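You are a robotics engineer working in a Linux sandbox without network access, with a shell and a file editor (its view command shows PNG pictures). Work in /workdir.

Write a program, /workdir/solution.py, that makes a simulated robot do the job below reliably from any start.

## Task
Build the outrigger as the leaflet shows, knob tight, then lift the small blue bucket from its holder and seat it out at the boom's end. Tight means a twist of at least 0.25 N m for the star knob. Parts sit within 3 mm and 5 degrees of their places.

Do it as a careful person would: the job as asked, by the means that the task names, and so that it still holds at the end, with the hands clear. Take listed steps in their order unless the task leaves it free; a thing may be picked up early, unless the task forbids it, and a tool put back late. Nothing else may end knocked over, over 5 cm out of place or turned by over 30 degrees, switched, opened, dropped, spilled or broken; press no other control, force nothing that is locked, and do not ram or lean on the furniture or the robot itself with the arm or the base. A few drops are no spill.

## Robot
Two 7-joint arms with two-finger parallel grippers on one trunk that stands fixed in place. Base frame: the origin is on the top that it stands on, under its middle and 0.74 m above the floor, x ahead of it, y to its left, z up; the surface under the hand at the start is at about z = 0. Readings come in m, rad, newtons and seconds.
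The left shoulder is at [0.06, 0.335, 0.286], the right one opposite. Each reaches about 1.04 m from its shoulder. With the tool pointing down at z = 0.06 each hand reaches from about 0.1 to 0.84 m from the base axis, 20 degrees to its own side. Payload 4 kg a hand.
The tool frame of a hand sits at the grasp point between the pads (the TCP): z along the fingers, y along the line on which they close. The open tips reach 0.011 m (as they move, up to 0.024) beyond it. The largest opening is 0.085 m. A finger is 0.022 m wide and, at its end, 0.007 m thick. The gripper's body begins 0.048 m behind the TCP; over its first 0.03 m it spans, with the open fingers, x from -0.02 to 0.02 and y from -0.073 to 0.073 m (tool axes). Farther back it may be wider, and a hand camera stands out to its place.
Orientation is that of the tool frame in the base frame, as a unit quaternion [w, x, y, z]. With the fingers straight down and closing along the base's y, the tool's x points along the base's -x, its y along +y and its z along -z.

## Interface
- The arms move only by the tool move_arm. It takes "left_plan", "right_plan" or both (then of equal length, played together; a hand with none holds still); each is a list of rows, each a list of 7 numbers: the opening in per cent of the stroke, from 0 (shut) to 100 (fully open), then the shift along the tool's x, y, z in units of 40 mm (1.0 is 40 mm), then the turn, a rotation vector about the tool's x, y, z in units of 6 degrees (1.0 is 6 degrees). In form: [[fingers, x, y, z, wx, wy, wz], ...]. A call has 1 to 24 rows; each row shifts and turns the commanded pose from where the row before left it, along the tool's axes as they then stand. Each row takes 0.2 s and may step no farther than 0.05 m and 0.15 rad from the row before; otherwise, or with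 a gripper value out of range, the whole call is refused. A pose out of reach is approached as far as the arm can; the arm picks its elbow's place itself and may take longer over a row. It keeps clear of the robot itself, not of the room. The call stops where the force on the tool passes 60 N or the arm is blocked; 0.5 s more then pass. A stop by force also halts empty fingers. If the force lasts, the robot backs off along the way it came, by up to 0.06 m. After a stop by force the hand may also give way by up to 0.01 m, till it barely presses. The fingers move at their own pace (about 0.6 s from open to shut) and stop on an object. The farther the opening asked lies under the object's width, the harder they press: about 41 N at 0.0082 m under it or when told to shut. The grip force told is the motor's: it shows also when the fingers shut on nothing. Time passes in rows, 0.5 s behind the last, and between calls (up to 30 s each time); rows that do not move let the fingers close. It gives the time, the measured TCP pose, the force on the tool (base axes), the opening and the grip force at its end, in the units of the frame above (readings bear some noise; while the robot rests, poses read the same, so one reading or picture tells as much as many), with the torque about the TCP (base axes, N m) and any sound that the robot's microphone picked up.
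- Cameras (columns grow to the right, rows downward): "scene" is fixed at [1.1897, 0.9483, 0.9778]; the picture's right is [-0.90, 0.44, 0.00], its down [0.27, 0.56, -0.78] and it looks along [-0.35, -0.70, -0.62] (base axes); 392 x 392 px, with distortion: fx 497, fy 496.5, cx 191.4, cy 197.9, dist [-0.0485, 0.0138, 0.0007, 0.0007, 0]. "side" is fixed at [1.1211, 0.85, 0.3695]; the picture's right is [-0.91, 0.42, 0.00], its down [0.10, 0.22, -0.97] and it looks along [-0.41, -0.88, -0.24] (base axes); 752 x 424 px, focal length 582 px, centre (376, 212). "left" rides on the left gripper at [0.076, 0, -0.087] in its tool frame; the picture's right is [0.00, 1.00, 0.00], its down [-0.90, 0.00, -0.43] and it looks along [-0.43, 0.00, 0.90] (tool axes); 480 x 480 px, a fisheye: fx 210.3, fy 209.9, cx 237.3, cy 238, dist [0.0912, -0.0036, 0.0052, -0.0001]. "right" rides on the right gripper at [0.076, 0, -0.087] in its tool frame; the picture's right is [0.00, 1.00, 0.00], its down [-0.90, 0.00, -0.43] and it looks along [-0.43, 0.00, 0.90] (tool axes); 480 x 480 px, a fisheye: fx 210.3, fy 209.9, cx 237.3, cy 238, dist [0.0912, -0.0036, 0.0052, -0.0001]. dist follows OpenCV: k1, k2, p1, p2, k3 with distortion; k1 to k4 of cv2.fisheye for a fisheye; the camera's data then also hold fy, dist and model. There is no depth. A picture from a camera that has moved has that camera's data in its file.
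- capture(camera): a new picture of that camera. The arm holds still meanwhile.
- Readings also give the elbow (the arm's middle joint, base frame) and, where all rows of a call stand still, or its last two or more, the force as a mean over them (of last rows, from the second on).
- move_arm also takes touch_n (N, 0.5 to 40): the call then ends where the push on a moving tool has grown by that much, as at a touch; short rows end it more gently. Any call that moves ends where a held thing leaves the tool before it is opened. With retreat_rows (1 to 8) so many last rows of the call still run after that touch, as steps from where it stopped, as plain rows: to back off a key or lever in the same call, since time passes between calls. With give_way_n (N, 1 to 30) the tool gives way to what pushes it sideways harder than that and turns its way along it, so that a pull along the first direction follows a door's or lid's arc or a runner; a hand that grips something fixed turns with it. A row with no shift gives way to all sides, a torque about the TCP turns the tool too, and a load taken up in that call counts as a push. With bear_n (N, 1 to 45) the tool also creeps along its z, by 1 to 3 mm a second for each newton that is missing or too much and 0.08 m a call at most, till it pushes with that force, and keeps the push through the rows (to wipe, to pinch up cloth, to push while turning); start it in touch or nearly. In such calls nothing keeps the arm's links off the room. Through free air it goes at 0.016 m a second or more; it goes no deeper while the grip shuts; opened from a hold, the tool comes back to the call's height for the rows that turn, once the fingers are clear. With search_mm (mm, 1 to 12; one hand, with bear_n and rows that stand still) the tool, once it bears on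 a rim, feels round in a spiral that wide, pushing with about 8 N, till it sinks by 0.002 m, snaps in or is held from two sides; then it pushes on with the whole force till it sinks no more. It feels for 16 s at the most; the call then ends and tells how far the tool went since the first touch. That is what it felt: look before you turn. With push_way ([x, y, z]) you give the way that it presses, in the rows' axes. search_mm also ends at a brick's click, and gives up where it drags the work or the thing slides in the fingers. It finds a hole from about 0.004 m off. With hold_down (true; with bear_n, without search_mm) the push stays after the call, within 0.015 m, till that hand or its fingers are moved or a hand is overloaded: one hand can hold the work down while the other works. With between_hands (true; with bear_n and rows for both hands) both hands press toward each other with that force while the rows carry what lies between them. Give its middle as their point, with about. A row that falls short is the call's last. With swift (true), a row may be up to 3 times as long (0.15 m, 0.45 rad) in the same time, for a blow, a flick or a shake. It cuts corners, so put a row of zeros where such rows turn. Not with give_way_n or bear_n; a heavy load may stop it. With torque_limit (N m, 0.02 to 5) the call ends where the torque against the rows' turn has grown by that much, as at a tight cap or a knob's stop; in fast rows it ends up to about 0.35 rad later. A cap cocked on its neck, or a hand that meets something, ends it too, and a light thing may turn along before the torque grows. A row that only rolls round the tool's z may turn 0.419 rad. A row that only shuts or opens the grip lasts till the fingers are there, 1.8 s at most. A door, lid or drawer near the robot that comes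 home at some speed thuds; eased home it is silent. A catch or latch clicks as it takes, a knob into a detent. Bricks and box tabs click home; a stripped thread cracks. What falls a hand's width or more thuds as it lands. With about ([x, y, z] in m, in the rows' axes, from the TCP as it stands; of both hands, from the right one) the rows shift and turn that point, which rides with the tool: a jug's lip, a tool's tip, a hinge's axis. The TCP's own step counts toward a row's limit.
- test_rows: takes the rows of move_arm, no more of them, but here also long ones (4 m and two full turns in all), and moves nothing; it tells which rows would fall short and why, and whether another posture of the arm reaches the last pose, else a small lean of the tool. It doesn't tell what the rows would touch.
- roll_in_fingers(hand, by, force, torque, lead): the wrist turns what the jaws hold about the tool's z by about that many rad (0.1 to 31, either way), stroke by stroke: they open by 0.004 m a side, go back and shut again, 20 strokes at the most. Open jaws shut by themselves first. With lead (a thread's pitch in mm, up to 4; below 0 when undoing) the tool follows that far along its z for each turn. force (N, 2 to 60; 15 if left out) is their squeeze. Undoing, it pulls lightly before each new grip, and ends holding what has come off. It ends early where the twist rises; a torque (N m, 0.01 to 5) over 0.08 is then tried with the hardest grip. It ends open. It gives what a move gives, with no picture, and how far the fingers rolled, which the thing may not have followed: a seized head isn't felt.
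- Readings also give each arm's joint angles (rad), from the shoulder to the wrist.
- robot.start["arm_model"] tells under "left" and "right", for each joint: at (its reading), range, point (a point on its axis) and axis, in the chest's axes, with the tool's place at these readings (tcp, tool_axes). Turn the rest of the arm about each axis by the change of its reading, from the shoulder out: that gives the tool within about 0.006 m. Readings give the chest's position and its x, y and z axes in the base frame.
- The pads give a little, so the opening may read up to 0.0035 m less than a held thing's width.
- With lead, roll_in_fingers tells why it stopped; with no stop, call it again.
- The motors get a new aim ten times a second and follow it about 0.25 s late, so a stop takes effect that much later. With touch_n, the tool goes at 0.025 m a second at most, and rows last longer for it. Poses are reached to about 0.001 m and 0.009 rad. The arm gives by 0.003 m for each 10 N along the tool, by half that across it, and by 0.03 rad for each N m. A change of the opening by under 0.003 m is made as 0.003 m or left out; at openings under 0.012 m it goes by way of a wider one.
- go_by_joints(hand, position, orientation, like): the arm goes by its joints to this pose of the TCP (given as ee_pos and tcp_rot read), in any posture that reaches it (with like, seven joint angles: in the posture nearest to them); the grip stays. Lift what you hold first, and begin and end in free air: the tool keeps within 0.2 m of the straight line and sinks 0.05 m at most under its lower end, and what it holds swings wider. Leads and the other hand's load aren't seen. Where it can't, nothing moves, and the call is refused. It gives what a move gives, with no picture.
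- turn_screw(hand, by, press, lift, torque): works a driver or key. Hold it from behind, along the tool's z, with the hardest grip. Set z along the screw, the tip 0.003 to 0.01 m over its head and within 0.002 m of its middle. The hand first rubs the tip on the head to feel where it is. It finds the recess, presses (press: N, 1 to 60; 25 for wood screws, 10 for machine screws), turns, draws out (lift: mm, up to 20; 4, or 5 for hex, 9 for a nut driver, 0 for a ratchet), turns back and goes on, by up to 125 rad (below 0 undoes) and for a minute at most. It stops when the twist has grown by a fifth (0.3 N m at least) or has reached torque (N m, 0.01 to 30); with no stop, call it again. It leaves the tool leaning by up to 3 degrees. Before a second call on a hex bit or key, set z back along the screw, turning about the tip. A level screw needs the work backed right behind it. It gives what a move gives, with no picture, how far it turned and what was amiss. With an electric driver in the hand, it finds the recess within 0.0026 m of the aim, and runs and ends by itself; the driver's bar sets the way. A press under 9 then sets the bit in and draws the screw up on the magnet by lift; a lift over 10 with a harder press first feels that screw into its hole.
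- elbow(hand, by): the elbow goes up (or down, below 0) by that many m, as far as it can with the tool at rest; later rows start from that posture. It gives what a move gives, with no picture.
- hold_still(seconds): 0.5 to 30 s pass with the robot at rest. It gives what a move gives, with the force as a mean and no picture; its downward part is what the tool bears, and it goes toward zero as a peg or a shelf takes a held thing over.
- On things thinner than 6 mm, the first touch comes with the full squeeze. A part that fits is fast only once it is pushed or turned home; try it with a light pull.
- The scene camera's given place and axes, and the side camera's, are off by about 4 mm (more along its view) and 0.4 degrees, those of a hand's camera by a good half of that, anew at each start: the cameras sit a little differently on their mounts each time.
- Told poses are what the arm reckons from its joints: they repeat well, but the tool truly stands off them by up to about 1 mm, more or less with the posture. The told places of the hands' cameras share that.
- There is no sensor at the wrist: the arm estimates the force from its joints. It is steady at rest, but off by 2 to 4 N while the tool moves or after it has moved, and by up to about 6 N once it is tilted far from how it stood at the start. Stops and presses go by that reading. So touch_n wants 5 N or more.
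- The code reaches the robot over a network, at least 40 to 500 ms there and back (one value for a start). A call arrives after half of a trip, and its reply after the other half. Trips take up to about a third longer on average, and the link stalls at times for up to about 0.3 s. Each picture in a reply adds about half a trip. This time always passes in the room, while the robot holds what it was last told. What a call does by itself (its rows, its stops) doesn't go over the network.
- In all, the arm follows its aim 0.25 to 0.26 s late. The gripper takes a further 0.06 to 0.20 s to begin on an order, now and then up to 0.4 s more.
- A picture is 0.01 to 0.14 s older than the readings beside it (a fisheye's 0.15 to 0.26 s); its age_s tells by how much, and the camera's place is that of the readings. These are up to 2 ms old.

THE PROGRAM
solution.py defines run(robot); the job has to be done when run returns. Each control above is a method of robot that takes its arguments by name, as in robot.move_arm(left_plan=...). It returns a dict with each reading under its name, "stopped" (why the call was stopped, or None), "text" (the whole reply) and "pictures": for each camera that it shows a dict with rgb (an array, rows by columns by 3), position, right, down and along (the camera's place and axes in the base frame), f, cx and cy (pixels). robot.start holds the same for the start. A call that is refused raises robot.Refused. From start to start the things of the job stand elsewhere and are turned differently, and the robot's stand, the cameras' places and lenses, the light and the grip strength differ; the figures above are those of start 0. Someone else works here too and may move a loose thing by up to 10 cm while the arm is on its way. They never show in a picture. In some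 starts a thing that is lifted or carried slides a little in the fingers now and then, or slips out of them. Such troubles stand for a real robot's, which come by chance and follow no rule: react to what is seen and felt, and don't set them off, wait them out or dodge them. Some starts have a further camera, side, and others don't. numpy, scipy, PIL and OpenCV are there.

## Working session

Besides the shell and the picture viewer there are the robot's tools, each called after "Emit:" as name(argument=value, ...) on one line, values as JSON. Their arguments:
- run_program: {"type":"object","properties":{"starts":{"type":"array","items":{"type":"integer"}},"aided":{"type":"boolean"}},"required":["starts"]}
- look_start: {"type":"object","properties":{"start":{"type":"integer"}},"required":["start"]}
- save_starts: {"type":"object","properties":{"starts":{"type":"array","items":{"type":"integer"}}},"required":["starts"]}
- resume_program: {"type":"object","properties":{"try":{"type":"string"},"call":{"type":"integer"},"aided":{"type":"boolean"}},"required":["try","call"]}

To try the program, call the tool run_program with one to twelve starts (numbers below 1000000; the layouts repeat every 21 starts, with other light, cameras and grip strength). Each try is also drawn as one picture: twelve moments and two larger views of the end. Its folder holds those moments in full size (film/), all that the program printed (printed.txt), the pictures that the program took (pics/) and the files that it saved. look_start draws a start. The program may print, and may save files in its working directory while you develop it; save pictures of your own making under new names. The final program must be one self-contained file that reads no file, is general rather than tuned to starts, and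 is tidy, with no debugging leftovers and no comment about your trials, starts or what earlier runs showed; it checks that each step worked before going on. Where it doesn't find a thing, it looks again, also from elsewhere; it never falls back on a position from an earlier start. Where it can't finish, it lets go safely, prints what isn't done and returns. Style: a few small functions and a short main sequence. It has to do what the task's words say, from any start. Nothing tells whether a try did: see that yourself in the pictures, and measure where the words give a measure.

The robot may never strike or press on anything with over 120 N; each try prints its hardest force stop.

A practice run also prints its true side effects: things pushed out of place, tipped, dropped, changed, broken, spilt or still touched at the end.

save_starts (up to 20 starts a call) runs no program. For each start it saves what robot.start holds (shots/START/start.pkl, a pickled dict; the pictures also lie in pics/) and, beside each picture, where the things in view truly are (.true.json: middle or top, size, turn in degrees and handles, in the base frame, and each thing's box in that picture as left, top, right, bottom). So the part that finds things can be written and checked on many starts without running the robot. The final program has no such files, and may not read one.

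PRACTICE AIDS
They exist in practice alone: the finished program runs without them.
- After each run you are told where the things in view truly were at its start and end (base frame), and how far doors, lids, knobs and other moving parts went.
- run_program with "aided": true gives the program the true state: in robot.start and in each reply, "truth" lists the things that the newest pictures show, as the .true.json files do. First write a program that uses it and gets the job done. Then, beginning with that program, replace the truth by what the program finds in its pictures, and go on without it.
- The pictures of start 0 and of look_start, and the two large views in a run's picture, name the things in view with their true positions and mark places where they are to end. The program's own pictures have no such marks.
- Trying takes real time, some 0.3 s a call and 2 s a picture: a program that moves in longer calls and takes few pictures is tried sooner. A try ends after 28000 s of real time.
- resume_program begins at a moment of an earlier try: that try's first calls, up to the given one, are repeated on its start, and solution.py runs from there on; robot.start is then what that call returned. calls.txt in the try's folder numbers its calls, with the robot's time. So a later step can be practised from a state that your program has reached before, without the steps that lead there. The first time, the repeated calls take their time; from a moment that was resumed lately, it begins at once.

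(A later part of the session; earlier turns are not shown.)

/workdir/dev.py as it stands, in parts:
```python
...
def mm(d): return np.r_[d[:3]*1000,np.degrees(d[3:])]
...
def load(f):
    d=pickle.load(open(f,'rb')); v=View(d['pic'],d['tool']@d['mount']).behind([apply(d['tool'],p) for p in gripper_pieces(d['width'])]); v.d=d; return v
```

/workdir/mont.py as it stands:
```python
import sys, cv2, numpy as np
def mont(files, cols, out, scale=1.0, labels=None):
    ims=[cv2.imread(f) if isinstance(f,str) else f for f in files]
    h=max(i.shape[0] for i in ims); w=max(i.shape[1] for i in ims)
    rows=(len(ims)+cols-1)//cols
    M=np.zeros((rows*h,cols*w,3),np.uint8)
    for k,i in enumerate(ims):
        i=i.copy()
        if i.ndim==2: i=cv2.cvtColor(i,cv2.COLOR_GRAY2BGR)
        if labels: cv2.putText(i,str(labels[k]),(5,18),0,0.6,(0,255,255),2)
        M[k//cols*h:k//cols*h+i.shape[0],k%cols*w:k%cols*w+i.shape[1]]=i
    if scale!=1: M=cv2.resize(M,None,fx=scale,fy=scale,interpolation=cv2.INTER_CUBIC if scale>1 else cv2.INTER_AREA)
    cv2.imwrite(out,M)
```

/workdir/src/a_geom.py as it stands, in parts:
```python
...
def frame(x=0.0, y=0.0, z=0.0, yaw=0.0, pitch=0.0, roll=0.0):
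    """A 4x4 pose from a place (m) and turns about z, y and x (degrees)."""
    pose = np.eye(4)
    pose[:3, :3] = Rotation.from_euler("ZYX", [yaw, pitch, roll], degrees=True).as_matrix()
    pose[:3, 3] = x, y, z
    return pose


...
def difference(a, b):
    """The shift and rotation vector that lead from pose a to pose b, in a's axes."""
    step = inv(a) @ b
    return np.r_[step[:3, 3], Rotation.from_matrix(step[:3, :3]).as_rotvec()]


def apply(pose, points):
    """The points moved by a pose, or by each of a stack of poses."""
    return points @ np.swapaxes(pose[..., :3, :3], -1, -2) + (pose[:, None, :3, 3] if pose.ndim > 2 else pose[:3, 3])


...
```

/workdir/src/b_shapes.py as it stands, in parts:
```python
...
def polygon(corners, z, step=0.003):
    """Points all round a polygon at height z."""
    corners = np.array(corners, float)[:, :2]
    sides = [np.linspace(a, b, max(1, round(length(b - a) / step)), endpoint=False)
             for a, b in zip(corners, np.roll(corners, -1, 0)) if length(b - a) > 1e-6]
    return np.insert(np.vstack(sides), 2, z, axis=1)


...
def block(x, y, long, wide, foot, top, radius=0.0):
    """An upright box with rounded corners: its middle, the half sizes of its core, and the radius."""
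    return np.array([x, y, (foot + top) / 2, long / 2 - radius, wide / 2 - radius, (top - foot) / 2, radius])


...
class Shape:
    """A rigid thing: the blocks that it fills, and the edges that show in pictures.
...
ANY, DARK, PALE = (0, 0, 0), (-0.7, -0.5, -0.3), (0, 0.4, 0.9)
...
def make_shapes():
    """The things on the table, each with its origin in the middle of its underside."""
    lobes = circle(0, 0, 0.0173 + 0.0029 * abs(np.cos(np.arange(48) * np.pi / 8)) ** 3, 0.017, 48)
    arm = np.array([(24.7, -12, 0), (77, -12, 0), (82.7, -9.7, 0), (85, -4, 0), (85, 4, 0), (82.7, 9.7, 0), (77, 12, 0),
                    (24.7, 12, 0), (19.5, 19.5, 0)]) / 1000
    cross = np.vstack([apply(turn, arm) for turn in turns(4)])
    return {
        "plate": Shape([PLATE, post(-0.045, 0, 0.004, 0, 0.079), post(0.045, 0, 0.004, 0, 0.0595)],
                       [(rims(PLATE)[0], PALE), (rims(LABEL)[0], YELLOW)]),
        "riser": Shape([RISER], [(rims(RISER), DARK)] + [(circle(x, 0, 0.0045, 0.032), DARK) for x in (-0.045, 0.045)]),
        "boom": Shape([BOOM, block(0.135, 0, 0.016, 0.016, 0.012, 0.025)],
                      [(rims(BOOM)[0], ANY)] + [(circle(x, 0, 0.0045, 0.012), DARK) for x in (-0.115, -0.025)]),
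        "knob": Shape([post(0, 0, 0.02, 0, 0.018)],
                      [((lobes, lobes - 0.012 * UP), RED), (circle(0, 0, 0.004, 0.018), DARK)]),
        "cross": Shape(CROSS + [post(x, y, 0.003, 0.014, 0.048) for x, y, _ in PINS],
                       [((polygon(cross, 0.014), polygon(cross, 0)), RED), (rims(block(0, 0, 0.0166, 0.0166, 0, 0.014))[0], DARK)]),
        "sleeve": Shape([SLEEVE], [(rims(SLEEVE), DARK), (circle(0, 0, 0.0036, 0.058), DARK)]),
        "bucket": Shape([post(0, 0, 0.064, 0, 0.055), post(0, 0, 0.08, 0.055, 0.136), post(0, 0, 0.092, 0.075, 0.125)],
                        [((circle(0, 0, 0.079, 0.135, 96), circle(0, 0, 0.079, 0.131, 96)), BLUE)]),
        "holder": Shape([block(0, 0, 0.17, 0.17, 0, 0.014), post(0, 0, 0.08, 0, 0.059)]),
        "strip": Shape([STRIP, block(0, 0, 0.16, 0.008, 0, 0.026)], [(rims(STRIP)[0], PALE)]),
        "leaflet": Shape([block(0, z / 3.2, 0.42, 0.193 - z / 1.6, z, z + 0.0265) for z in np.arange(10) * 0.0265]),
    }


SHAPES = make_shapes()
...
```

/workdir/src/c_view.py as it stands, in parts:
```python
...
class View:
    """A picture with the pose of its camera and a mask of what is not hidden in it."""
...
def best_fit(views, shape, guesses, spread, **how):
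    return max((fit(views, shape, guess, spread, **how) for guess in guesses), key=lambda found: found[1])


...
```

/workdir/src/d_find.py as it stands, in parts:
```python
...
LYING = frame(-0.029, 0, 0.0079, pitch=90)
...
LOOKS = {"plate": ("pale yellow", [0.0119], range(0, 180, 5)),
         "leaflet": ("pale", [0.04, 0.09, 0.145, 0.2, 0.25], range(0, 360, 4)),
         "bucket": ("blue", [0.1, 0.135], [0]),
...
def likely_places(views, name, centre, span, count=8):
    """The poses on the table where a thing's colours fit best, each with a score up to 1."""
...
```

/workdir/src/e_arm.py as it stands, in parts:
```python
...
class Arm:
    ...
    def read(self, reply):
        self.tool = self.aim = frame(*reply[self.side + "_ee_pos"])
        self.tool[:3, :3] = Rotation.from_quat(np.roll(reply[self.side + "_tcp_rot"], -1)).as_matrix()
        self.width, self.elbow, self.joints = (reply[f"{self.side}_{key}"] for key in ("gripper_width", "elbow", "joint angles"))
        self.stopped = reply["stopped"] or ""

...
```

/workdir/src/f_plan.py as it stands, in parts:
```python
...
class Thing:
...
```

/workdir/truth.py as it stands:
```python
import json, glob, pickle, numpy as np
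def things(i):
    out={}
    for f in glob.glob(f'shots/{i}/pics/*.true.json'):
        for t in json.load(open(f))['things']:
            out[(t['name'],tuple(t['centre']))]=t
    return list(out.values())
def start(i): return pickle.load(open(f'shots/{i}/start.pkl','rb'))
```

Emit:
run_program(starts=[0,1,2,3,4,5,6,7,8,9,10], aided=true)

```text
start 0: the program ran to its end; ended at 27 s after 12 calls; force stops 0; side effects: none; picture: runs/018_start0/film.png
truly, at the start (base frame, m): riser block middle [0.528, -0.121, 0.016], turned 89.0 degrees; boom middle [0.755, -0.159, 0.013], turned 93.0 degrees; carrier cross middle [0.529, 0.314, 0.024], turned -159.0 degrees; small bucket middle [0.596, -0.473, 0.082], turned 93.0 degrees; guide sleeve middle [0.854, -0.022, 0.029], turned -43.0 degrees; guide sleeve middle [0.843, 0.149, 0.029], turned -10.0 degrees; guide sleeve middle [0.691, 0.119, 0.029], turned -63.0 degrees; guide sleeve middle [0.708, 0.253, 0.029], turned -96.0 degrees; star knob middle [0.773, -0.427, 0.009], turned -78.0 degrees; outrigger leaflet middle [0.356, -0.217, 0.133], turned 99.0 degrees; small bucket handle middle [0.65, -0.47, 0.109], turned to -25.0 degrees (shut -25.0, open 205.0); small bucket holder middle [0.596, -0.473, 0.03], turned 93.0 degrees; calculator middle [0.31, 0.35, 0.01], turned 104.0 degrees
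truly, at the end (base frame, m): riser block middle [0.528, -0.121, 0.016], turned 89.0 degrees; boom middle [0.755, -0.159, 0.013], turned 93.0 degrees; carrier cross middle [0.529, 0.314, 0.024], turned -159.0 degrees; small bucket middle [0.596, -0.473, 0.082], turned 93.0 degrees; guide sleeve middle [0.854, -0.022, 0.029], turned -43.0 degrees; guide sleeve middle [0.843, 0.149, 0.029], turned -10.0 degrees; guide sleeve middle [0.691, 0.119, 0.029], turned -63.0 degrees; guide sleeve middle [0.708, 0.253, 0.029], turned -96.0 degrees; star knob middle [0.773, -0.427, 0.009], turned -78.0 degrees; outrigger leaflet middle [0.356, -0.217, 0.133], turned 99.0 degrees; calculator middle [0.31, 0.35, 0.01], turned 104.0 degrees; peg strip middle [0.78, 0.16, 0.013], turned 90.0 degrees
truly, parts that move: small bucket handle turns from -25 (shut) to 205 (open) degrees: -25 at the start, -25 to -25 on the way, -25 at the end; light switch rocker turns from -7 (shut) to 7 (open) degrees: 7 at the start, 7 to 7 on the way, 7 at the end

start 1: the program ran to its end; ended at 44 s after 16 calls; force stops 0; side effects: none; picture: runs/018_start1/film.png
truly, at the start (base frame, m): riser block middle [0.632, -0.059, 0.016], turned 128.0 degrees; boom middle [0.661, 0.068, 0.013], turned 133.0 degrees; carrier cross middle [0.284, 0.168, 0.024], turned -170.0 degrees; small bucket middle [0.652, -0.339, 0.082], turned 98.0 degrees; guide sleeve middle [0.415, -0.09, 0.029], turned -68.0 degrees; guide sleeve middle [0.49, -0.075, 0.041], turned 132.0 degrees; guide sleeve middle [0.106, 0.236, 0.029], turned -6.0 degrees; guide sleeve middle [0.532, 0.261, 0.029], turned 147.0 degrees; star knob middle [0.821, -0.14, 0.009], turned -116.0 degrees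; outrigger leaflet middle [0.295, -0.201, 0.133], turned 136.0 degrees; peg strip middle [0.368, 0.311, 0.013], turned 135.0 degrees; small bucket handle middle [0.705, -0.331, 0.109], turned to -25.0 degrees (shut -25.0, open 205.0); small bucket holder middle [0.652, -0.339, 0.03], turned 98.0 degrees
truly, at the end (base frame, m): riser block middle [0.632, -0.059, 0.016], turned 128.0 degrees; boom middle [0.661, 0.068, 0.013], turned 133.0 degrees; carrier cross middle [0.284, 0.168, 0.024], turned -170.0 degrees; small bucket middle [0.652, -0.339, 0.082], turned 98.0 degrees; guide sleeve middle [0.415, -0.09, 0.029], turned -68.0 degrees; guide sleeve middle [0.49, -0.075, 0.041], turned 132.0 degrees; guide sleeve middle [0.106, 0.236, 0.029], turned -6.0 degrees; guide sleeve middle [0.532, 0.261, 0.029], turned 147.0 degrees; star knob middle [0.821, -0.14, 0.009], turned -116.0 degrees; outrigger leaflet middle [0.295, -0.201, 0.133], turned 136.0 degrees; folded teal t-shirt middle [0.145, -0.783, 0.052], turned -45.0 degrees; folded teal t-shirt middle [0.144, -0.782, 0.031], turned -44.0 degrees; cube middle [0.078, -0.799, 0.078], turned -25.0 degrees; mug middle [0.615, -0.601, 0.048], turned -25.0 degrees; folded teal t-shirt middle [0.152, -0.785, 0.01], turned -46.0 degrees
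truly, parts that move: small bucket handle turns from -25 (shut) to 205 (open) degrees: -25 at the start, -25 to -25 on the way, -25 at the end; light switch rocker turns from -7 (shut) to 7 (open) degrees: 7 at the start, 7 to 7 on the way, 7 at the end

start 2: the program ran to its end; ended at 37 s after 15 calls; force stops 0; side effects: none; picture: runs/018_start2/film.png
truly, at the start (base frame, m): riser block middle [0.527, 0.1, 0.016], turned 137.0 degrees; boom middle [0.632, 0.121, 0.013], turned 134.0 degrees; carrier cross middle [0.173, 0.174, 0.024], turned 124.0 degrees; small bucket middle [0.734, -0.201, 0.082], turned 132.0 degrees; guide sleeve middle [0.307, 0.373, 0.039], turned -77.0 degrees; guide sleeve middle [0.467, 0.251, 0.029], turned -11.0 degrees; guide sleeve middle [0.424, 0.05, 0.029], turned -127.0 degrees; guide sleeve middle [0.27, 0.085, 0.029], turned -41.0 degrees; star knob middle [0.833, -0.105, 0.009], turned -83.0 degrees; outrigger leaflet middle [0.331, -0.302, 0.133], turned 120.0 degrees; peg strip middle [0.344, 0.336, 0.013], turned 125.0 degrees; small bucket handle middle [0.774, -0.165, 0.109], turned to -25.0 degrees (shut -25.0, open 205.0); small bucket holder middle [0.734, -0.201, 0.03], turned 132.0 degrees
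truly, at the end (base frame, m): riser block middle [0.527, 0.1, 0.016], turned 137.0 degrees; boom middle [0.632, 0.121, 0.013], turned 134.0 degrees; carrier cross middle [0.173, 0.174, 0.024], turned 124.0 degrees; small bucket middle [0.734, -0.201, 0.082], turned 132.0 degrees; guide sleeve middle [0.307, 0.373, 0.039], turned -77.0 degrees; guide sleeve middle [0.467, 0.251, 0.029], turned -11.0 degrees; guide sleeve middle [0.424, 0.05, 0.029], turned -127.0 degrees; guide sleeve middle [0.27, 0.085, 0.029], turned -41.0 degrees; star knob middle [0.833, -0.105, 0.009], turned -83.0 degrees; outrigger leaflet middle [0.331, -0.302, 0.133], turned 120.0 degrees; folded teal t-shirt middle [0.144, -0.783, 0.052], turned -45.0 degrees; folded teal t-shirt middle [0.144, -0.782, 0.031], turned -44.0 degrees; cube middle [0.078, -0.799, 0.078], turned -25.0 degrees; mug middle [0.615, -0.601, 0.048], turned -25.0 degrees; folded teal t-shirt middle [0.151, -0.785, 0.01], turned -46.0 degrees
truly, parts that move: small bucket handle turns from -25 (shut) to 205 (open) degrees: -25 at the start, -25 to -25 on the way, -25 at the end

start 3: the program ran to its end; ended at 26 s after 12 calls; force stops 0; side effects: none; picture: runs/018_start3/film.png
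truly, at the start (base frame, m): riser block middle [0.697, -0.186, 0.016], turned 89.0 degrees; boom middle [0.805, -0.271, 0.013], turned -90.0 degrees; carrier cross middle [0.53, 0.248, 0.024], turned 109.0 degrees; small bucket middle [0.557, -0.474, 0.082], turned 87.0 degrees; guide sleeve middle [0.753, -0.27, 0.029], turned 175.0 degrees; guide sleeve middle [0.763, 0.174, 0.039], turned -42.0 degrees; guide sleeve middle [0.705, 0.296, 0.029], turned -45.0 degrees; guide sleeve middle [0.603, 0.081, 0.029], turned -117.0 degrees; star knob middle [0.787, -0.514, 0.009], turned 133.0 degrees; outrigger leaflet middle [0.34, -0.253, 0.133], turned 88.0 degrees; calculator middle [0.31, 0.35, 0.01], turned 104.0 degrees; small bucket handle middle [0.611, -0.477, 0.109], turned to -25.0 degrees (shut -25.0, open 205.0); peg strip middle [0.773, 0.102, 0.013], turned 115.0 degrees; small bucket holder middle [0.557, -0.474, 0.03], turned 87.0 degrees
truly, at the end (base frame, m): riser block middle [0.697, -0.186, 0.016], turned 89.0 degrees; boom middle [0.805, -0.271, 0.013], turned -90.0 degrees; carrier cross middle [0.53, 0.248, 0.024], turned 109.0 degrees; small bucket middle [0.557, -0.474, 0.082], turned 87.0 degrees; guide sleeve middle [0.753, -0.27, 0.029], turned 175.0 degrees; guide sleeve middle [0.763, 0.174, 0.039], turned -42.0 degrees; guide sleeve middle [0.705, 0.296, 0.029], turned -45.0 degrees; guide sleeve middle [0.603, 0.081, 0.029], turned -117.0 degrees; star knob middle [0.787, -0.514, 0.009], turned 133.0 degrees; outrigger leaflet middle [0.34, -0.253, 0.133], turned 88.0 degrees; calculator middle [0.31, 0.35, 0.01], turned 104.0 degrees; peg strip middle [0.773, 0.102, 0.013], turned 115.0 degrees
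truly, parts that move: small bucket handle turns from -25 (shut) to 205 (open) degrees: -25 at the start, -25 to -25 on the way, -25 at the end; light switch rocker turns from -7 (shut) to 7 (open) degrees: 7 at the start, 7 to 7 on the way, 7 at the end

start 4: the program ran to its end; ended at 47 s after 16 calls; force stops 0; side effects: none; picture: runs/018_start4/film.png
truly, at the start (base frame, m): riser block middle [0.348, 0.034, 0.016], turned 18.0 degrees; boom middle [0.64, 0.058, 0.013], turned -37.0 degrees; carrier cross middle [0.164, 0.17, 0.024], turned -58.0 degrees; small bucket middle [0.652, -0.293, 0.082], turned 135.0 degrees; guide sleeve middle [0.487, 0.17, 0.029], turned 169.0 degrees; guide sleeve middle [0.438, 0.339, 0.029], turned -80.0 degrees; guide sleeve middle [0.518, 0.199, 0.029], turned 95.0 degrees; guide sleeve middle [0.318, 0.216, 0.029], turned -23.0 degrees; star knob middle [0.668, -0.09, 0.009], turned -169.0 degrees; outrigger leaflet middle [0.271, -0.229, 0.133], turned 128.0 degrees; peg strip middle [0.368, 0.311, 0.013], turned 135.0 degrees; small bucket handle middle [0.69, -0.255, 0.109], turned to -25.0 degrees (shut -25.0, open 205.0)
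truly, at the end (base frame, m): riser block middle [0.348, 0.034, 0.016], turned 18.0 degrees; boom middle [0.64, 0.058, 0.013], turned -37.0 degrees; carrier cross middle [0.164, 0.17, 0.024], turned -58.0 degrees; small bucket middle [0.652, -0.293, 0.082], turned 135.0 degrees; guide sleeve middle [0.487, 0.17, 0.029], turned 169.0 degrees; guide sleeve middle [0.438, 0.339, 0.029], turned -80.0 degrees; guide sleeve middle [0.518, 0.199, 0.029], turned 95.0 degrees; guide sleeve middle [0.318, 0.216, 0.029], turned -23.0 degrees; star knob middle [0.668, -0.09, 0.009], turned -169.0 degrees; outrigger leaflet middle [0.271, -0.229, 0.133], turned 128.0 degrees; folded teal t-shirt middle [0.144, -0.783, 0.052], turned -45.0 degrees; folded teal t-shirt middle [0.144, -0.782, 0.031], turned -44.0 degrees; cube middle [0.078, -0.799, 0.078], turned -25.0 degrees; mug middle [0.615, -0.601, 0.048], turned -25.0 degrees; folded teal t-shirt middle [0.151, -0.785, 0.01], turned -46.0 degrees
truly, parts that move: small bucket handle turns from -25 (shut) to 205 (open) degrees: -25 at the start, -25 to -25 on the way, -25 at the end; light switch rocker turns from -7 (shut) to 7 (open) degrees: 7 at the start, 7 to 7 on the way, 7 at the end

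start 5: the program ran to its end; ended at 26 s after 12 calls; force stops 0; side effects: none; picture: runs/018_start5/film.png
truly, at the start (base frame, m): riser block middle [0.485, -0.046, 0.016], turned 93.0 degrees; boom middle [0.501, -0.333, 0.013], turned 48.0 degrees; carrier cross middle [0.672, 0.118, 0.024], turned 125.0 degrees; small bucket middle [0.217, -0.436, 0.082], turned 31.0 degrees; guide sleeve middle [0.436, -0.231, 0.029], turned 49.0 degrees; guide sleeve middle [0.866, 0.047, 0.029], turned 149.0 degrees; guide sleeve middle [0.622, -0.3, 0.029], turned -180.0 degrees; guide sleeve middle [0.522, -0.207, 0.029], turned 27.0 degrees; star knob middle [0.371, -0.493, 0.009], turned -27.0 degrees; small bucket handle middle [0.245, -0.482, 0.109], turned to -25.0 degrees (shut -25.0, open 205.0); small bucket holder middle [0.217, -0.436, 0.03], turned 31.0 degrees; outrigger leaflet middle [0.236, -0.009, 0.133], turned 46.0 degrees
truly, at the end (base frame, m): riser block middle [0.485, -0.046, 0.016], turned 93.0 degrees; boom middle [0.501, -0.333, 0.013], turned 48.0 degrees; carrier cross middle [0.672, 0.118, 0.024], turned 125.0 degrees; small bucket middle [0.217, -0.436, 0.082], turned 31.0 degrees; guide sleeve middle [0.436, -0.231, 0.029], turned 49.0 degrees; guide sleeve middle [0.866, 0.047, 0.029], turned 149.0 degrees; guide sleeve middle [0.622, -0.3, 0.029], turned -180.0 degrees; guide sleeve middle [0.522, -0.207, 0.029], turned 27.0 degrees; star knob middle [0.371, -0.493, 0.009], turned -27.0 degrees; outrigger leaflet middle [0.236, -0.009, 0.133], turned 46.0 degrees; small bucket handle middle [0.245, -0.482, 0.109], turned to -25.0 degrees (shut -25.0, open 205.0); small bucket holder middle [0.217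, -0.436, 0.03], turned 31.0 degrees
truly, parts that move: small bucket handle turns from -25 (shut) to 205 (open) degrees: -25 at the start, -25 to -25 on the way, -25 at the end; light switch rocker turns from -7 (shut) to 7 (open) degrees: 7 at the start, 7 to 7 on the way, 7 at the end

start 6: the program ran to its end; ended at 30 s after 13 calls; force stops 0; side effects: none; picture: runs/018_start6/film.png
truly, at the start (base frame, m): riser block middle [0.732, -0.142, 0.016], turned 71.0 degrees; boom middle [0.817, -0.232, 0.013], turned 91.0 degrees; carrier cross middle [0.601, 0.186, 0.024], turned 51.0 degrees; small bucket middle [0.677, -0.428, 0.082], turned 92.0 degrees; guide sleeve middle [0.676, -0.262, 0.008], turned 63.0 degrees; guide sleeve middle [0.548, -0.037, 0.029], turned -43.0 degrees; guide sleeve middle [0.762, 0.26, 0.039], turned -37.0 degrees; guide sleeve middle [0.727, 0.349, 0.029], turned 134.0 degrees; star knob middle [0.834, -0.527, 0.009], turned 153.0 degrees; outrigger leaflet middle [0.408, -0.222, 0.133], turned 89.0 degrees; small bucket handle middle [0.732, -0.426, 0.109], turned to -25.0 degrees (shut -25.0, open 205.0); calculator middle [0.31, 0.35, 0.01], turned 104.0 degrees; small bucket holder middle [0.677, -0.428, 0.03], turned 92.0 degrees; peg strip middle [0.771, 0.167, 0.013], turned 84.0 degrees
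truly, at the end (base frame, m): riser block middle [0.732, -0.142, 0.016], turned 71.0 degrees; boom middle [0.817, -0.232, 0.013], turned 91.0 degrees; carrier cross middle [0.601, 0.186, 0.024], turned 51.0 degrees; small bucket middle [0.677, -0.428, 0.082], turned 92.0 degrees; guide sleeve middle [0.676, -0.262, 0.008], turned 63.0 degrees; guide sleeve middle [0.548, -0.037, 0.029], turned -43.0 degrees; guide sleeve middle [0.762, 0.26, 0.039], turned -37.0 degrees; guide sleeve middle [0.727, 0.349, 0.029], turned 134.0 degrees; star knob middle [0.834, -0.527, 0.009], turned 153.0 degrees; outrigger leaflet middle [0.408, -0.222, 0.133], turned 89.0 degrees; mug middle [0.31, -0.66, 0.048], turned -70.0 degrees
truly, parts that move: small bucket handle turns from -25 (shut) to 205 (open) degrees: -25 at the start, -25 to -25 on the way, -25 at the end; light switch rocker turns from -7 (shut) to 7 (open) degrees: 7 at the start, 7 to 7 on the way, 7 at the end

start 7: the program ran to its end; ended at 31 s after 12 calls; force stops 0; side effects: none; picture: runs/018_start7/film.png
truly, at the start (base frame, m): riser block middle [0.711, -0.28, 0.016], turned 80.0 degrees; boom middle [0.783, -0.136, 0.013], turned 90.0 degrees; carrier cross middle [0.585, 0.184, 0.024], turned 150.0 degrees; small bucket middle [0.622, -0.496, 0.082], turned 97.0 degrees; guide sleeve middle [0.551, -0.042, 0.029], turned 111.0 degrees; guide sleeve middle [0.713, -0.039, 0.029], turned -97.0 degrees; guide sleeve middle [0.591, 0.01, 0.029], turned 29.0 degrees; guide sleeve middle [0.511, -0.098, 0.029], turned 165.0 degrees; star knob middle [0.76, -0.455, 0.009], turned -86.0 degrees; outrigger leaflet middle [0.339, -0.24, 0.133], turned 82.0 degrees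; small bucket handle middle [0.676, -0.489, 0.109], turned to -25.0 degrees (shut -25.0, open 205.0); small bucket holder middle [0.622, -0.496, 0.03], turned 97.0 degrees; calculator middle [0.31, 0.35, 0.01], turned 104.0 degrees
truly, at the end (base frame, m): riser block middle [0.711, -0.28, 0.016], turned 80.0 degrees; boom middle [0.783, -0.136, 0.013], turned 90.0 degrees; carrier cross middle [0.585, 0.184, 0.024], turned 150.0 degrees; small bucket middle [0.622, -0.496, 0.082], turned 97.0 degrees; guide sleeve middle [0.551, -0.042, 0.029], turned 111.0 degrees; guide sleeve middle [0.713, -0.039, 0.029], turned -97.0 degrees; guide sleeve middle [0.591, 0.01, 0.029], turned 29.0 degrees; guide sleeve middle [0.511, -0.098, 0.029], turned 165.0 degrees; star knob middle [0.76, -0.455, 0.009], turned -86.0 degrees; outrigger leaflet middle [0.339, -0.24, 0.133], turned 82.0 degrees; calculator middle [0.31, 0.35, 0.01], turned 104.0 degrees; peg strip middle [0.78, 0.16, 0.013], turned 90.0 degrees
truly, parts that move: small bucket handle turns from -25 (shut) to 205 (open) degrees: -25 at the start, -25 to -25 on the way, -25 at the end; light switch rocker turns from -7 (shut) to 7 (open) degrees: 7 at the start, 7 to 7 on the way, 7 at the end

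start 8: the program ran to its end; ended at 30 s after 11 calls; force stops 0; side effects: none; picture: runs/018_start8/film.png
truly, at the start (base frame, m): riser block middle [0.415, -0.557, 0.016], turned 104.0 degrees; boom middle [0.386, -0.791, 0.013], turned 42.0 degrees; carrier cross middle [0.545, -0.412, 0.024], turned -44.0 degrees; small bucket middle [0.036, -0.793, 0.082], turned 30.0 degrees; guide sleeve middle [0.292, -0.641, 0.041], turned 92.0 degrees; guide sleeve middle [0.754, -0.406, 0.029], turned 135.0 degrees; guide sleeve middle [0.645, -0.32, 0.029], turned -129.0 degrees; guide sleeve middle [0.798, -0.458, 0.029], turned 68.0 degrees; star knob middle [0.239, -0.802, 0.009], turned -37.0 degrees; small bucket handle middle [0.063, -0.84, 0.109], turned to -25.0 degrees (shut -25.0, open 205.0); small bucket holder middle [0.036, -0.793, 0.03], turned 30.0 degrees; calculator middle [0.467, -0.042, 0.01], turned 59.0 degrees; outrigger leaflet middle [0.179, -0.456, 0.133], turned 43.0 degrees
truly, at the end (base frame, m): riser block middle [0.415, -0.557, 0.016], turned 104.0 degrees; boom middle [0.386, -0.791, 0.013], turned 42.0 degrees; carrier cross middle [0.545, -0.412, 0.024], turned -44.0 degrees; small bucket middle [0.036, -0.793, 0.082], turned 30.0 degrees; guide sleeve middle [0.292, -0.641, 0.041], turned 92.0 degrees; guide sleeve middle [0.754, -0.406, 0.029], turned 135.0 degrees; guide sleeve middle [0.645, -0.32, 0.029], turned -129.0 degrees; guide sleeve middle [0.798, -0.458, 0.029], turned 68.0 degrees; star knob middle [0.239, -0.802, 0.009], turned -37.0 degrees; outrigger leaflet middle [0.179, -0.456, 0.133], turned 43.0 degrees; small bucket handle middle [0.063, -0.84, 0.109], turned to -25.0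 degrees (shut -25.0, open 205.0); small bucket holder middle [0.036, -0.793, 0.03], turned 30.0 degrees
truly, parts that move: small bucket handle turns from -25 (shut) to 205 (open) degrees: -25 at the start, -25 to -25 on the way, -25 at the end; light switch rocker turns from -7 (shut) to 7 (open) degrees: 7 at the start, 7 to 7 on the way, 7 at the end

start 9: the program ran to its end; ended at 43 s after 16 calls; force stops 0; side effects: none; picture: runs/018_start9/film.png
truly, at the start (base frame, m): riser block middle [0.571, 0.011, 0.016], turned 148.0 degrees; boom middle [0.64, 0.081, 0.013], turned 140.0 degrees; carrier cross middle [0.239, 0.12, 0.024], turned -34.0 degrees; small bucket middle [0.694, -0.275, 0.082], turned 132.0 degrees; guide sleeve middle [0.464, -0.014, 0.041], turned -16.0 degrees; guide sleeve middle [0.389, 0.094, 0.029], turned 121.0 degrees; guide sleeve middle [0.397, 0.356, 0.029], turned -157.0 degrees; guide sleeve middle [0.495, 0.212, 0.029], turned 142.0 degrees; star knob middle [0.767, -0.133, 0.009], turned 107.0 degrees; outrigger leaflet middle [0.326, -0.27, 0.133], turned 136.0 degrees; peg strip middle [0.368, 0.311, 0.013], turned 135.0 degrees; small bucket handle middle [0.735, -0.239, 0.109], turned to -25.0 degrees (shut -25.0, open 205.0); small bucket holder middle [0.694, -0.275, 0.03], turned 132.0 degrees
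truly, at the end (base frame, m): riser block middle [0.571, 0.011, 0.016], turned 148.0 degrees; boom middle [0.64, 0.081, 0.013], turned 140.0 degrees; carrier cross middle [0.239, 0.12, 0.024], turned -34.0 degrees; small bucket middle [0.694, -0.275, 0.082], turned 132.0 degrees; guide sleeve middle [0.464, -0.014, 0.041], turned -16.0 degrees; guide sleeve middle [0.389, 0.094, 0.029], turned 121.0 degrees; guide sleeve middle [0.397, 0.356, 0.029], turned -157.0 degrees; guide sleeve middle [0.495, 0.212, 0.029], turned 142.0 degrees; star knob middle [0.767, -0.133, 0.009], turned 107.0 degrees; outrigger leaflet middle [0.326, -0.27, 0.133], turned 136.0 degrees; folded teal t-shirt middle [0.144, -0.783, 0.052], turned -45.0 degrees; folded teal t-shirt middle [0.144, -0.782, 0.031], turned -44.0 degrees; cube middle [0.078, -0.799, 0.078], turned -25.0 degrees; mug middle [0.615, -0.601, 0.048], turned -25.0 degrees; folded teal t-shirt middle [0.151, -0.785, 0.01], turned -46.0 degrees
truly, parts that move: small bucket handle turns from -25 (shut) to 205 (open) degrees: -25 at the start, -25 to -25 on the way, -25 at the end

start 10: the program ran to its end; ended at 32 s after 14 calls; force stops 0; side effects: none; picture: runs/018_start10/film.png
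truly, at the start (base frame, m): riser block middle [0.242, -0.289, 0.016], turned 0.0 degrees; boom middle [0.389, -0.401, 0.013], turned -3.0 degrees; carrier cross middle [0.718, -0.185, 0.024], turned 88.0 degrees; small bucket middle [0.005, -0.163, 0.082], turned -7.0 degrees; guide sleeve middle [0.379, -0.283, 0.029], turned 172.0 degrees; guide sleeve middle [0.54, -0.191, 0.029], turned -33.0 degrees; guide sleeve middle [0.535, -0.147, 0.029], turned -40.0 degrees; guide sleeve middle [0.527, -0.274, 0.029], turned 131.0 degrees; star knob middle [0.17, -0.392, 0.009], turned 106.0 degrees; outrigger leaflet middle [0.29, 0.065, 0.133], turned -2.0 degrees; peg strip middle [0.66, -0.38, 0.013], turned 0.0 degrees
truly, at the end (base frame, m): riser block middle [0.242, -0.289, 0.016], turned 0.0 degrees; boom middle [0.389, -0.401, 0.013], turned -3.0 degrees; carrier cross middle [0.718, -0.185, 0.024], turned 88.0 degrees; small bucket middle [0.005, -0.163, 0.082], turned -7.0 degrees; guide sleeve middle [0.379, -0.283, 0.029], turned 172.0 degrees; guide sleeve middle [0.54, -0.191, 0.029], turned -33.0 degrees; guide sleeve middle [0.535, -0.147, 0.029], turned -40.0 degrees; guide sleeve middle [0.527, -0.274, 0.029], turned 131.0 degrees; star knob middle [0.17, -0.392, 0.009], turned 106.0 degrees; outrigger leaflet middle [0.29, 0.065, 0.133], turned -2.0 degrees; peg strip middle [0.66, -0.38, 0.013], turned 0.0 degrees
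truly, parts that move: small bucket handle turns from -25 (shut) to 205 (open) degrees: -25 at the start, -25 to -25 on the way, -25 at the end
```

```bash
cd /workdir; for d in runs/018_start{0,1,5,8,10}; do echo $d; sed 's/array//g; s/np.float64//g' $d/log.txt; tail -1 $d/calls.txt | cut -c1-200; done
```

```text
runs/018_start0
(-0.22, -0.08) [([-219.,  -84.,  407.])] [(([ -22.59,    0.39, -157.29]), (-0.0)), (([-9.89,  0.57,  0.  ]), (-0.0))] 6
(0.04, -0.1) [([  43., -103.,  406.])] [(([ -22.59,    0.39, -157.29]), (-0.0)), (([13.26,  0.6 , -0.4 ]), (-0.0))] 8
(0.28, -0.06) [([280., -66., 406.])] [(([-23.94,   0.59,   0.  ]), (0.0)), (([13.26,  0.6 , -0.4 ]), (-0.0))] 13
(0.48, 0.0) [([482.,  -6., 406.])] [(([-7.23,  0.48, -0.  ]), (-0.0)), (([13.26,  0.6 , -0.4 ]), (-0.0))] 16
(0.15, 0.14) [([153., 139., 406.])] [(([-7.23,  0.48, -0.  ]), (-0.0)), (([32.5 ,  0.41,  0.38]), (-0.0))] 19
12 26.6 s capture
runs/018_start1
(-0.22, -0.08) [([-223.,  -82.,  409.])] [(([ -21.3 ,    0.39, -158.82]), (-0.02)), (([12.5 ,  0.61,  0.24]), (-0.0))] 5
(0.04, -0.1) [([  38., -104.,  407.])] [(([39.91,  0.3 , -0.03]), (0.0)), (([35.13,  0.53,  0.  ]), (-0.0))] 12
(0.28, -0.06) [([280., -64., 406.])] [(([39.91,  0.3 , -0.03]), (0.0)), (([58.98,  0.5 , -0.32]), (-0.0))] 16
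(0.48, 0.0) [([481.,  -2., 410.])] [(([19.7 ,  0.3 ,  0.59]), (0.0)), (([79.12,  0.53,  0.33]), (-0.01))] 19
(0.15, 0.14) [([146., 144., 409.])] [(([-58.52,   0.4 ,  -0.3 ]), (-0.02)), (([-40.  ,   0.3 ,  -0.13]), (-0.0))] 27
16 43.8 s capture
runs/018_start5
(-0.22, -0.08) [([-211., -238.,  408.])] [(([ -39.76,    0.52, -140.24]), (-0.0)), (([-46.24,   0.33,  60.25]), (-0.0))] 5
(0.04, -0.1) [([  58., -112.,  409.])] [(([ -39.76,    0.52, -140.24]), (-0.0)), (([ 8.53,  0.33, -0.51]), (-0.0))] 8
(0.28, -0.06) [([280., -65., 409.])] [(([-37.64,   0.59,   0.  ]), (-0.01)), (([ 8.53,  0.33, -0.51]), (-0.0))] 12
(0.48, 0.0) [([482.,  -6., 408.])] [(([-19.38,   0.59,  -0.32]), (-0.01)), (([ 8.53,  0.33, -0.51]), (-0.0))] 15
(0.15, 0.14) [([150., 135., 408.])] [(([-50.86,   0.39,   0.3 ]), (-0.0)), (([ 8.53,  0.33, -0.51]), (-0.0))] 17
12 26.3 s capture
runs/018_start8
(-0.22, -0.08) [([-225.,  -86.,  410.])] [(([ -44.92,    0.56, -134.97]), (-0.0)), (([-78.03,   0.48,  -0.2 ]), (-0.0))] 4
(0.04, -0.1) [([  39., -106.,  410.])] [(([ -44.92,    0.56, -134.97]), (-0.0)), (([-49.59,   0.41,   0.3 ]), (0.0))] 6
(0.28, -0.06) [([283., -66., 410.])] [(([ -44.92,    0.56, -134.97]), (-0.0)), (([-20.1 ,   0.41,  -0.4 ]), (-0.0))] 9
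(0.48, 0.0) [([485.,  -4., 412.])] [(([ -44.92,    0.56, -134.97]), (-0.0)), (([1.53, 0.48, 0.42]), (-0.0))] 12
(0.15, 0.14) [([199., 231., 404.])] [(([-74.24,   0.63,  -0.17]), (0.0)), (([-60.11,   0.3 ,  -0.15]), (-0.0))] 17
11 29.1 s capture
runs/018_start10
(-0.22, -0.08) [([-132.,  -42.,  403.])] [(([-74.94,   0.54, -60.  ]), (-0.0)), (([-20.24,   0.3 ,   0.07]), (0.0))] 6
(0.04, -0.1) [([ 153., -120.,  407.])] [(([-0.47,  0.3 ,  0.59]), (-0.0)), (([-9.93,  0.33, 60.5 ]), (0.0))] 12
(0.28, -0.06) [([287., -57., 406.])] [(([-0.47,  0.3 ,  0.59]), (-0.0)), (([ 7.61,  0.44, -0.27]), (-0.0))] 14
(0.48, 0.0) [([476.,  -0., 407.])] [(([-0.47,  0.3 ,  0.59]), (-0.0)), (([ 9.89,  0.63, -0.13]), (-0.0))] 17
(0.15, 0.14) [([153., 137., 402.])] [(([-46.71,   0.47,   0.05]), (-0.0)), (([ 9.89,  0.63, -0.13]), (-0.0))] 19
14 32.2 s capture
```

```bash
cd /workdir && python3 - <<'E'
s=open('src/b_shapes.py').read()
a=s.index('        "leaflet": Shape'); b=s.index('    }\n\n\nSHAPES')
s=s[:a]+'''        "leaflet": Shape([block(0, z / 3.5, 0.42, 0.193 - z / 1.75, z, z + 0.0265) for z in np.arange(10) * 0.0265], [(sheet, PALE)]),
        "lying sleeve": Shape([block(0, 0, 0.058, 0.0158, 0, 0.0158)]),
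'''+s[b:]
s=s.replace('''    return {
        "plate"''','''    sheet = apply(frame(y=-0.0965, roll=60), polygon([(-0.21, 0), (0.21, 0), (0.21, 0.304), (-0.21, 0.304)], 0, 0.01))
    return {
        "plate"''')
open('src/b_shapes.py','w').write(s)
E
sed -i 's/"leaflet": ("pale", \[0.04, 0.09, 0.145, 0.2, 0.25\]/"leaflet": ("pale", [0.001]/' src/d_find.py
cat > sv.py <<'E'
from dev import *
from truth import *
PL=pickle.load(open('/workdir/plates.pkl','rb'))
def survey(i,run='018'):
    first,S=pickle.load(open(f'/workdir/runs/{run}_start{i}/survey.pkl','rb'))
    def mk(p,T,c):
        v=View(p,T); v.clear=np.float32(c); return v
    return [mk(*x) for x in first],[mk(*x) for x in S]
NAME={'riser block':'riser','boom':'boom','carrier cross':'cross','small bucket':'bucket','guide sleeve':'sleeve','star knob':'knob','outrigger leaflet':'leaflet','peg strip':'strip','small bucket holder':'holder'}
def true_things(i):
    out=[]
    for t in things(i):
        if t['name'] in NAME:
            n=NAME[t['name']]; T=frame(*t['centre'][:2],t['foot_top_z'][0],t['yaw'])
            if n=='sleeve' and t['centre'][2]<.02: T=T@LYING
            out.append(Thing(n,T))
    return out
E
cat > t14.py <<'E'
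from sv import *
for i in range(11):
    F,S=survey(i); V=F+S; TT=true_things(i); L=[t for t in TT if t.name=='leaflet'][0]
    t0=time.time(); out=[]
    for T,s in likely_places(V,'leaflet',PL[i][:2,3],.6,3):
        G,q=best_fit(V,SHAPES['leaflet'],[T,T@frame(yaw=180)],[.02,.02,.0003,1e-3,1e-3,.1],reaches=(16,10,6,3,2))
        out.append((mm(difference(L.pose,T))[[0,1,5]].round().tolist(),round(float(s),2),mm(difference(L.pose,G))[[0,1,5]].round().tolist(),round(float(q),2)))
    print(i,out,round(time.time()-t0,1))
E
python3 t14.py
```

```text
0 [([-2.0, 2.0, 1.0], 0.44, [-0.0, -0.0, -0.0], 0.65), ([26.0, 1.0, 1.0], 0.41, [-0.0, -0.0, -0.0], 0.66), ([47.0, 2.0, 1.0], 0.4, [-0.0, -0.0, -0.0], 0.65)] 2.3
1 [([-0.0, 0.0, 0.0], 0.38, [0.0, 1.0, -0.0], 0.61), ([-740.0, -230.0, -88.0], 0.34, [-736.0, -277.0, 87.0], 0.1), ([-737.0, -250.0, -88.0], 0.34, [-736.0, -277.0, 87.0], 0.1)] 2.0
2 [([-1.0, 3.0, -0.0], 0.37, [1.0, -1.0, 1.0], 0.5), ([26.0, 2.0, -0.0], 0.36, [1.0, -1.0, 1.0], 0.49), ([-541.0, -452.0, -76.0], 0.35, [-530.0, -480.0, 103.0], 0.17)] 2.0
3 [([1.0, 4.0, 0.0], 0.48, [1.0, 1.0, -0.0], 0.63), ([22.0, 1.0, 0.0], 0.46, [1.0, 1.0, -0.0], 0.64), ([42.0, 2.0, 0.0], 0.45, [1.0, 1.0, -0.0], 0.63)] 2.4
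4 [([4.0, -1.0, -0.0], 0.37, [1.0, 0.0, -0.0], 0.61), ([61.0, 0.0, -0.0], 0.34, [79.0, -0.0, -0.0], 0.4), ([30.0, -1.0, -0.0], 0.34, [1.0, 0.0, -0.0], 0.61)] 2.2
5 [([-769.0, -248.0, 90.0], 0.39, [-754.0, -267.0, 95.0], 0.16), ([-768.0, -219.0, 90.0], 0.39, [-757.0, -249.0, 96.0], 0.15), ([-766.0, -268.0, 90.0], 0.38, [-754.0, -266.0, 95.0], 0.15)] 1.9
6 [([3.0, -2.0, -1.0], 0.46, [1.0, -1.0, 0.0], 0.69), ([23.0, -2.0, -1.0], 0.42, [1.0, -1.0, 0.0], 0.69), ([43.0, -1.0, -1.0], 0.42, [1.0, -1.0, 0.0], 0.69)] 2.3
7 [([7.0, -1.0, -2.0], 0.45, [-1.0, 0.0, -0.0], 0.63), ([28.0, -2.0, 2.0], 0.43, [-1.0, 0.0, -0.0], 0.63), ([47.0, 1.0, -2.0], 0.42, [-1.0, 0.0, -0.0], 0.63)] 2.1
8 [([-0.0, 3.0, 1.0], 0.51, [1.0, 0.0, 0.0], 0.64), ([23.0, 4.0, 1.0], 0.42, [1.0, 0.0, 0.0], 0.64), ([3.0, -17.0, 5.0], 0.4, [1.0, 1.0, 0.0], 0.64)] 2.2
9 [([1.0, 1.0, 0.0], 0.36, [0.0, -1.0, 0.0], 0.59), ([21.0, -2.0, 0.0], 0.34, [0.0, -1.0, 0.0], 0.58), ([46.0, 0.0, 0.0], 0.34, [0.0, -1.0, 0.0], 0.59)] 2.2
10 [([51.0, 4.0, 2.0], 0.37, [52.0, 1.0, 0.0], 0.34), ([-1.0, 2.0, 2.0], 0.37, [-0.0, 0.0, 0.0], 0.59), ([23.0, 3.0, 2.0], 0.37, [0.0, 0.0, 0.0], 0.59)] 2.2
```

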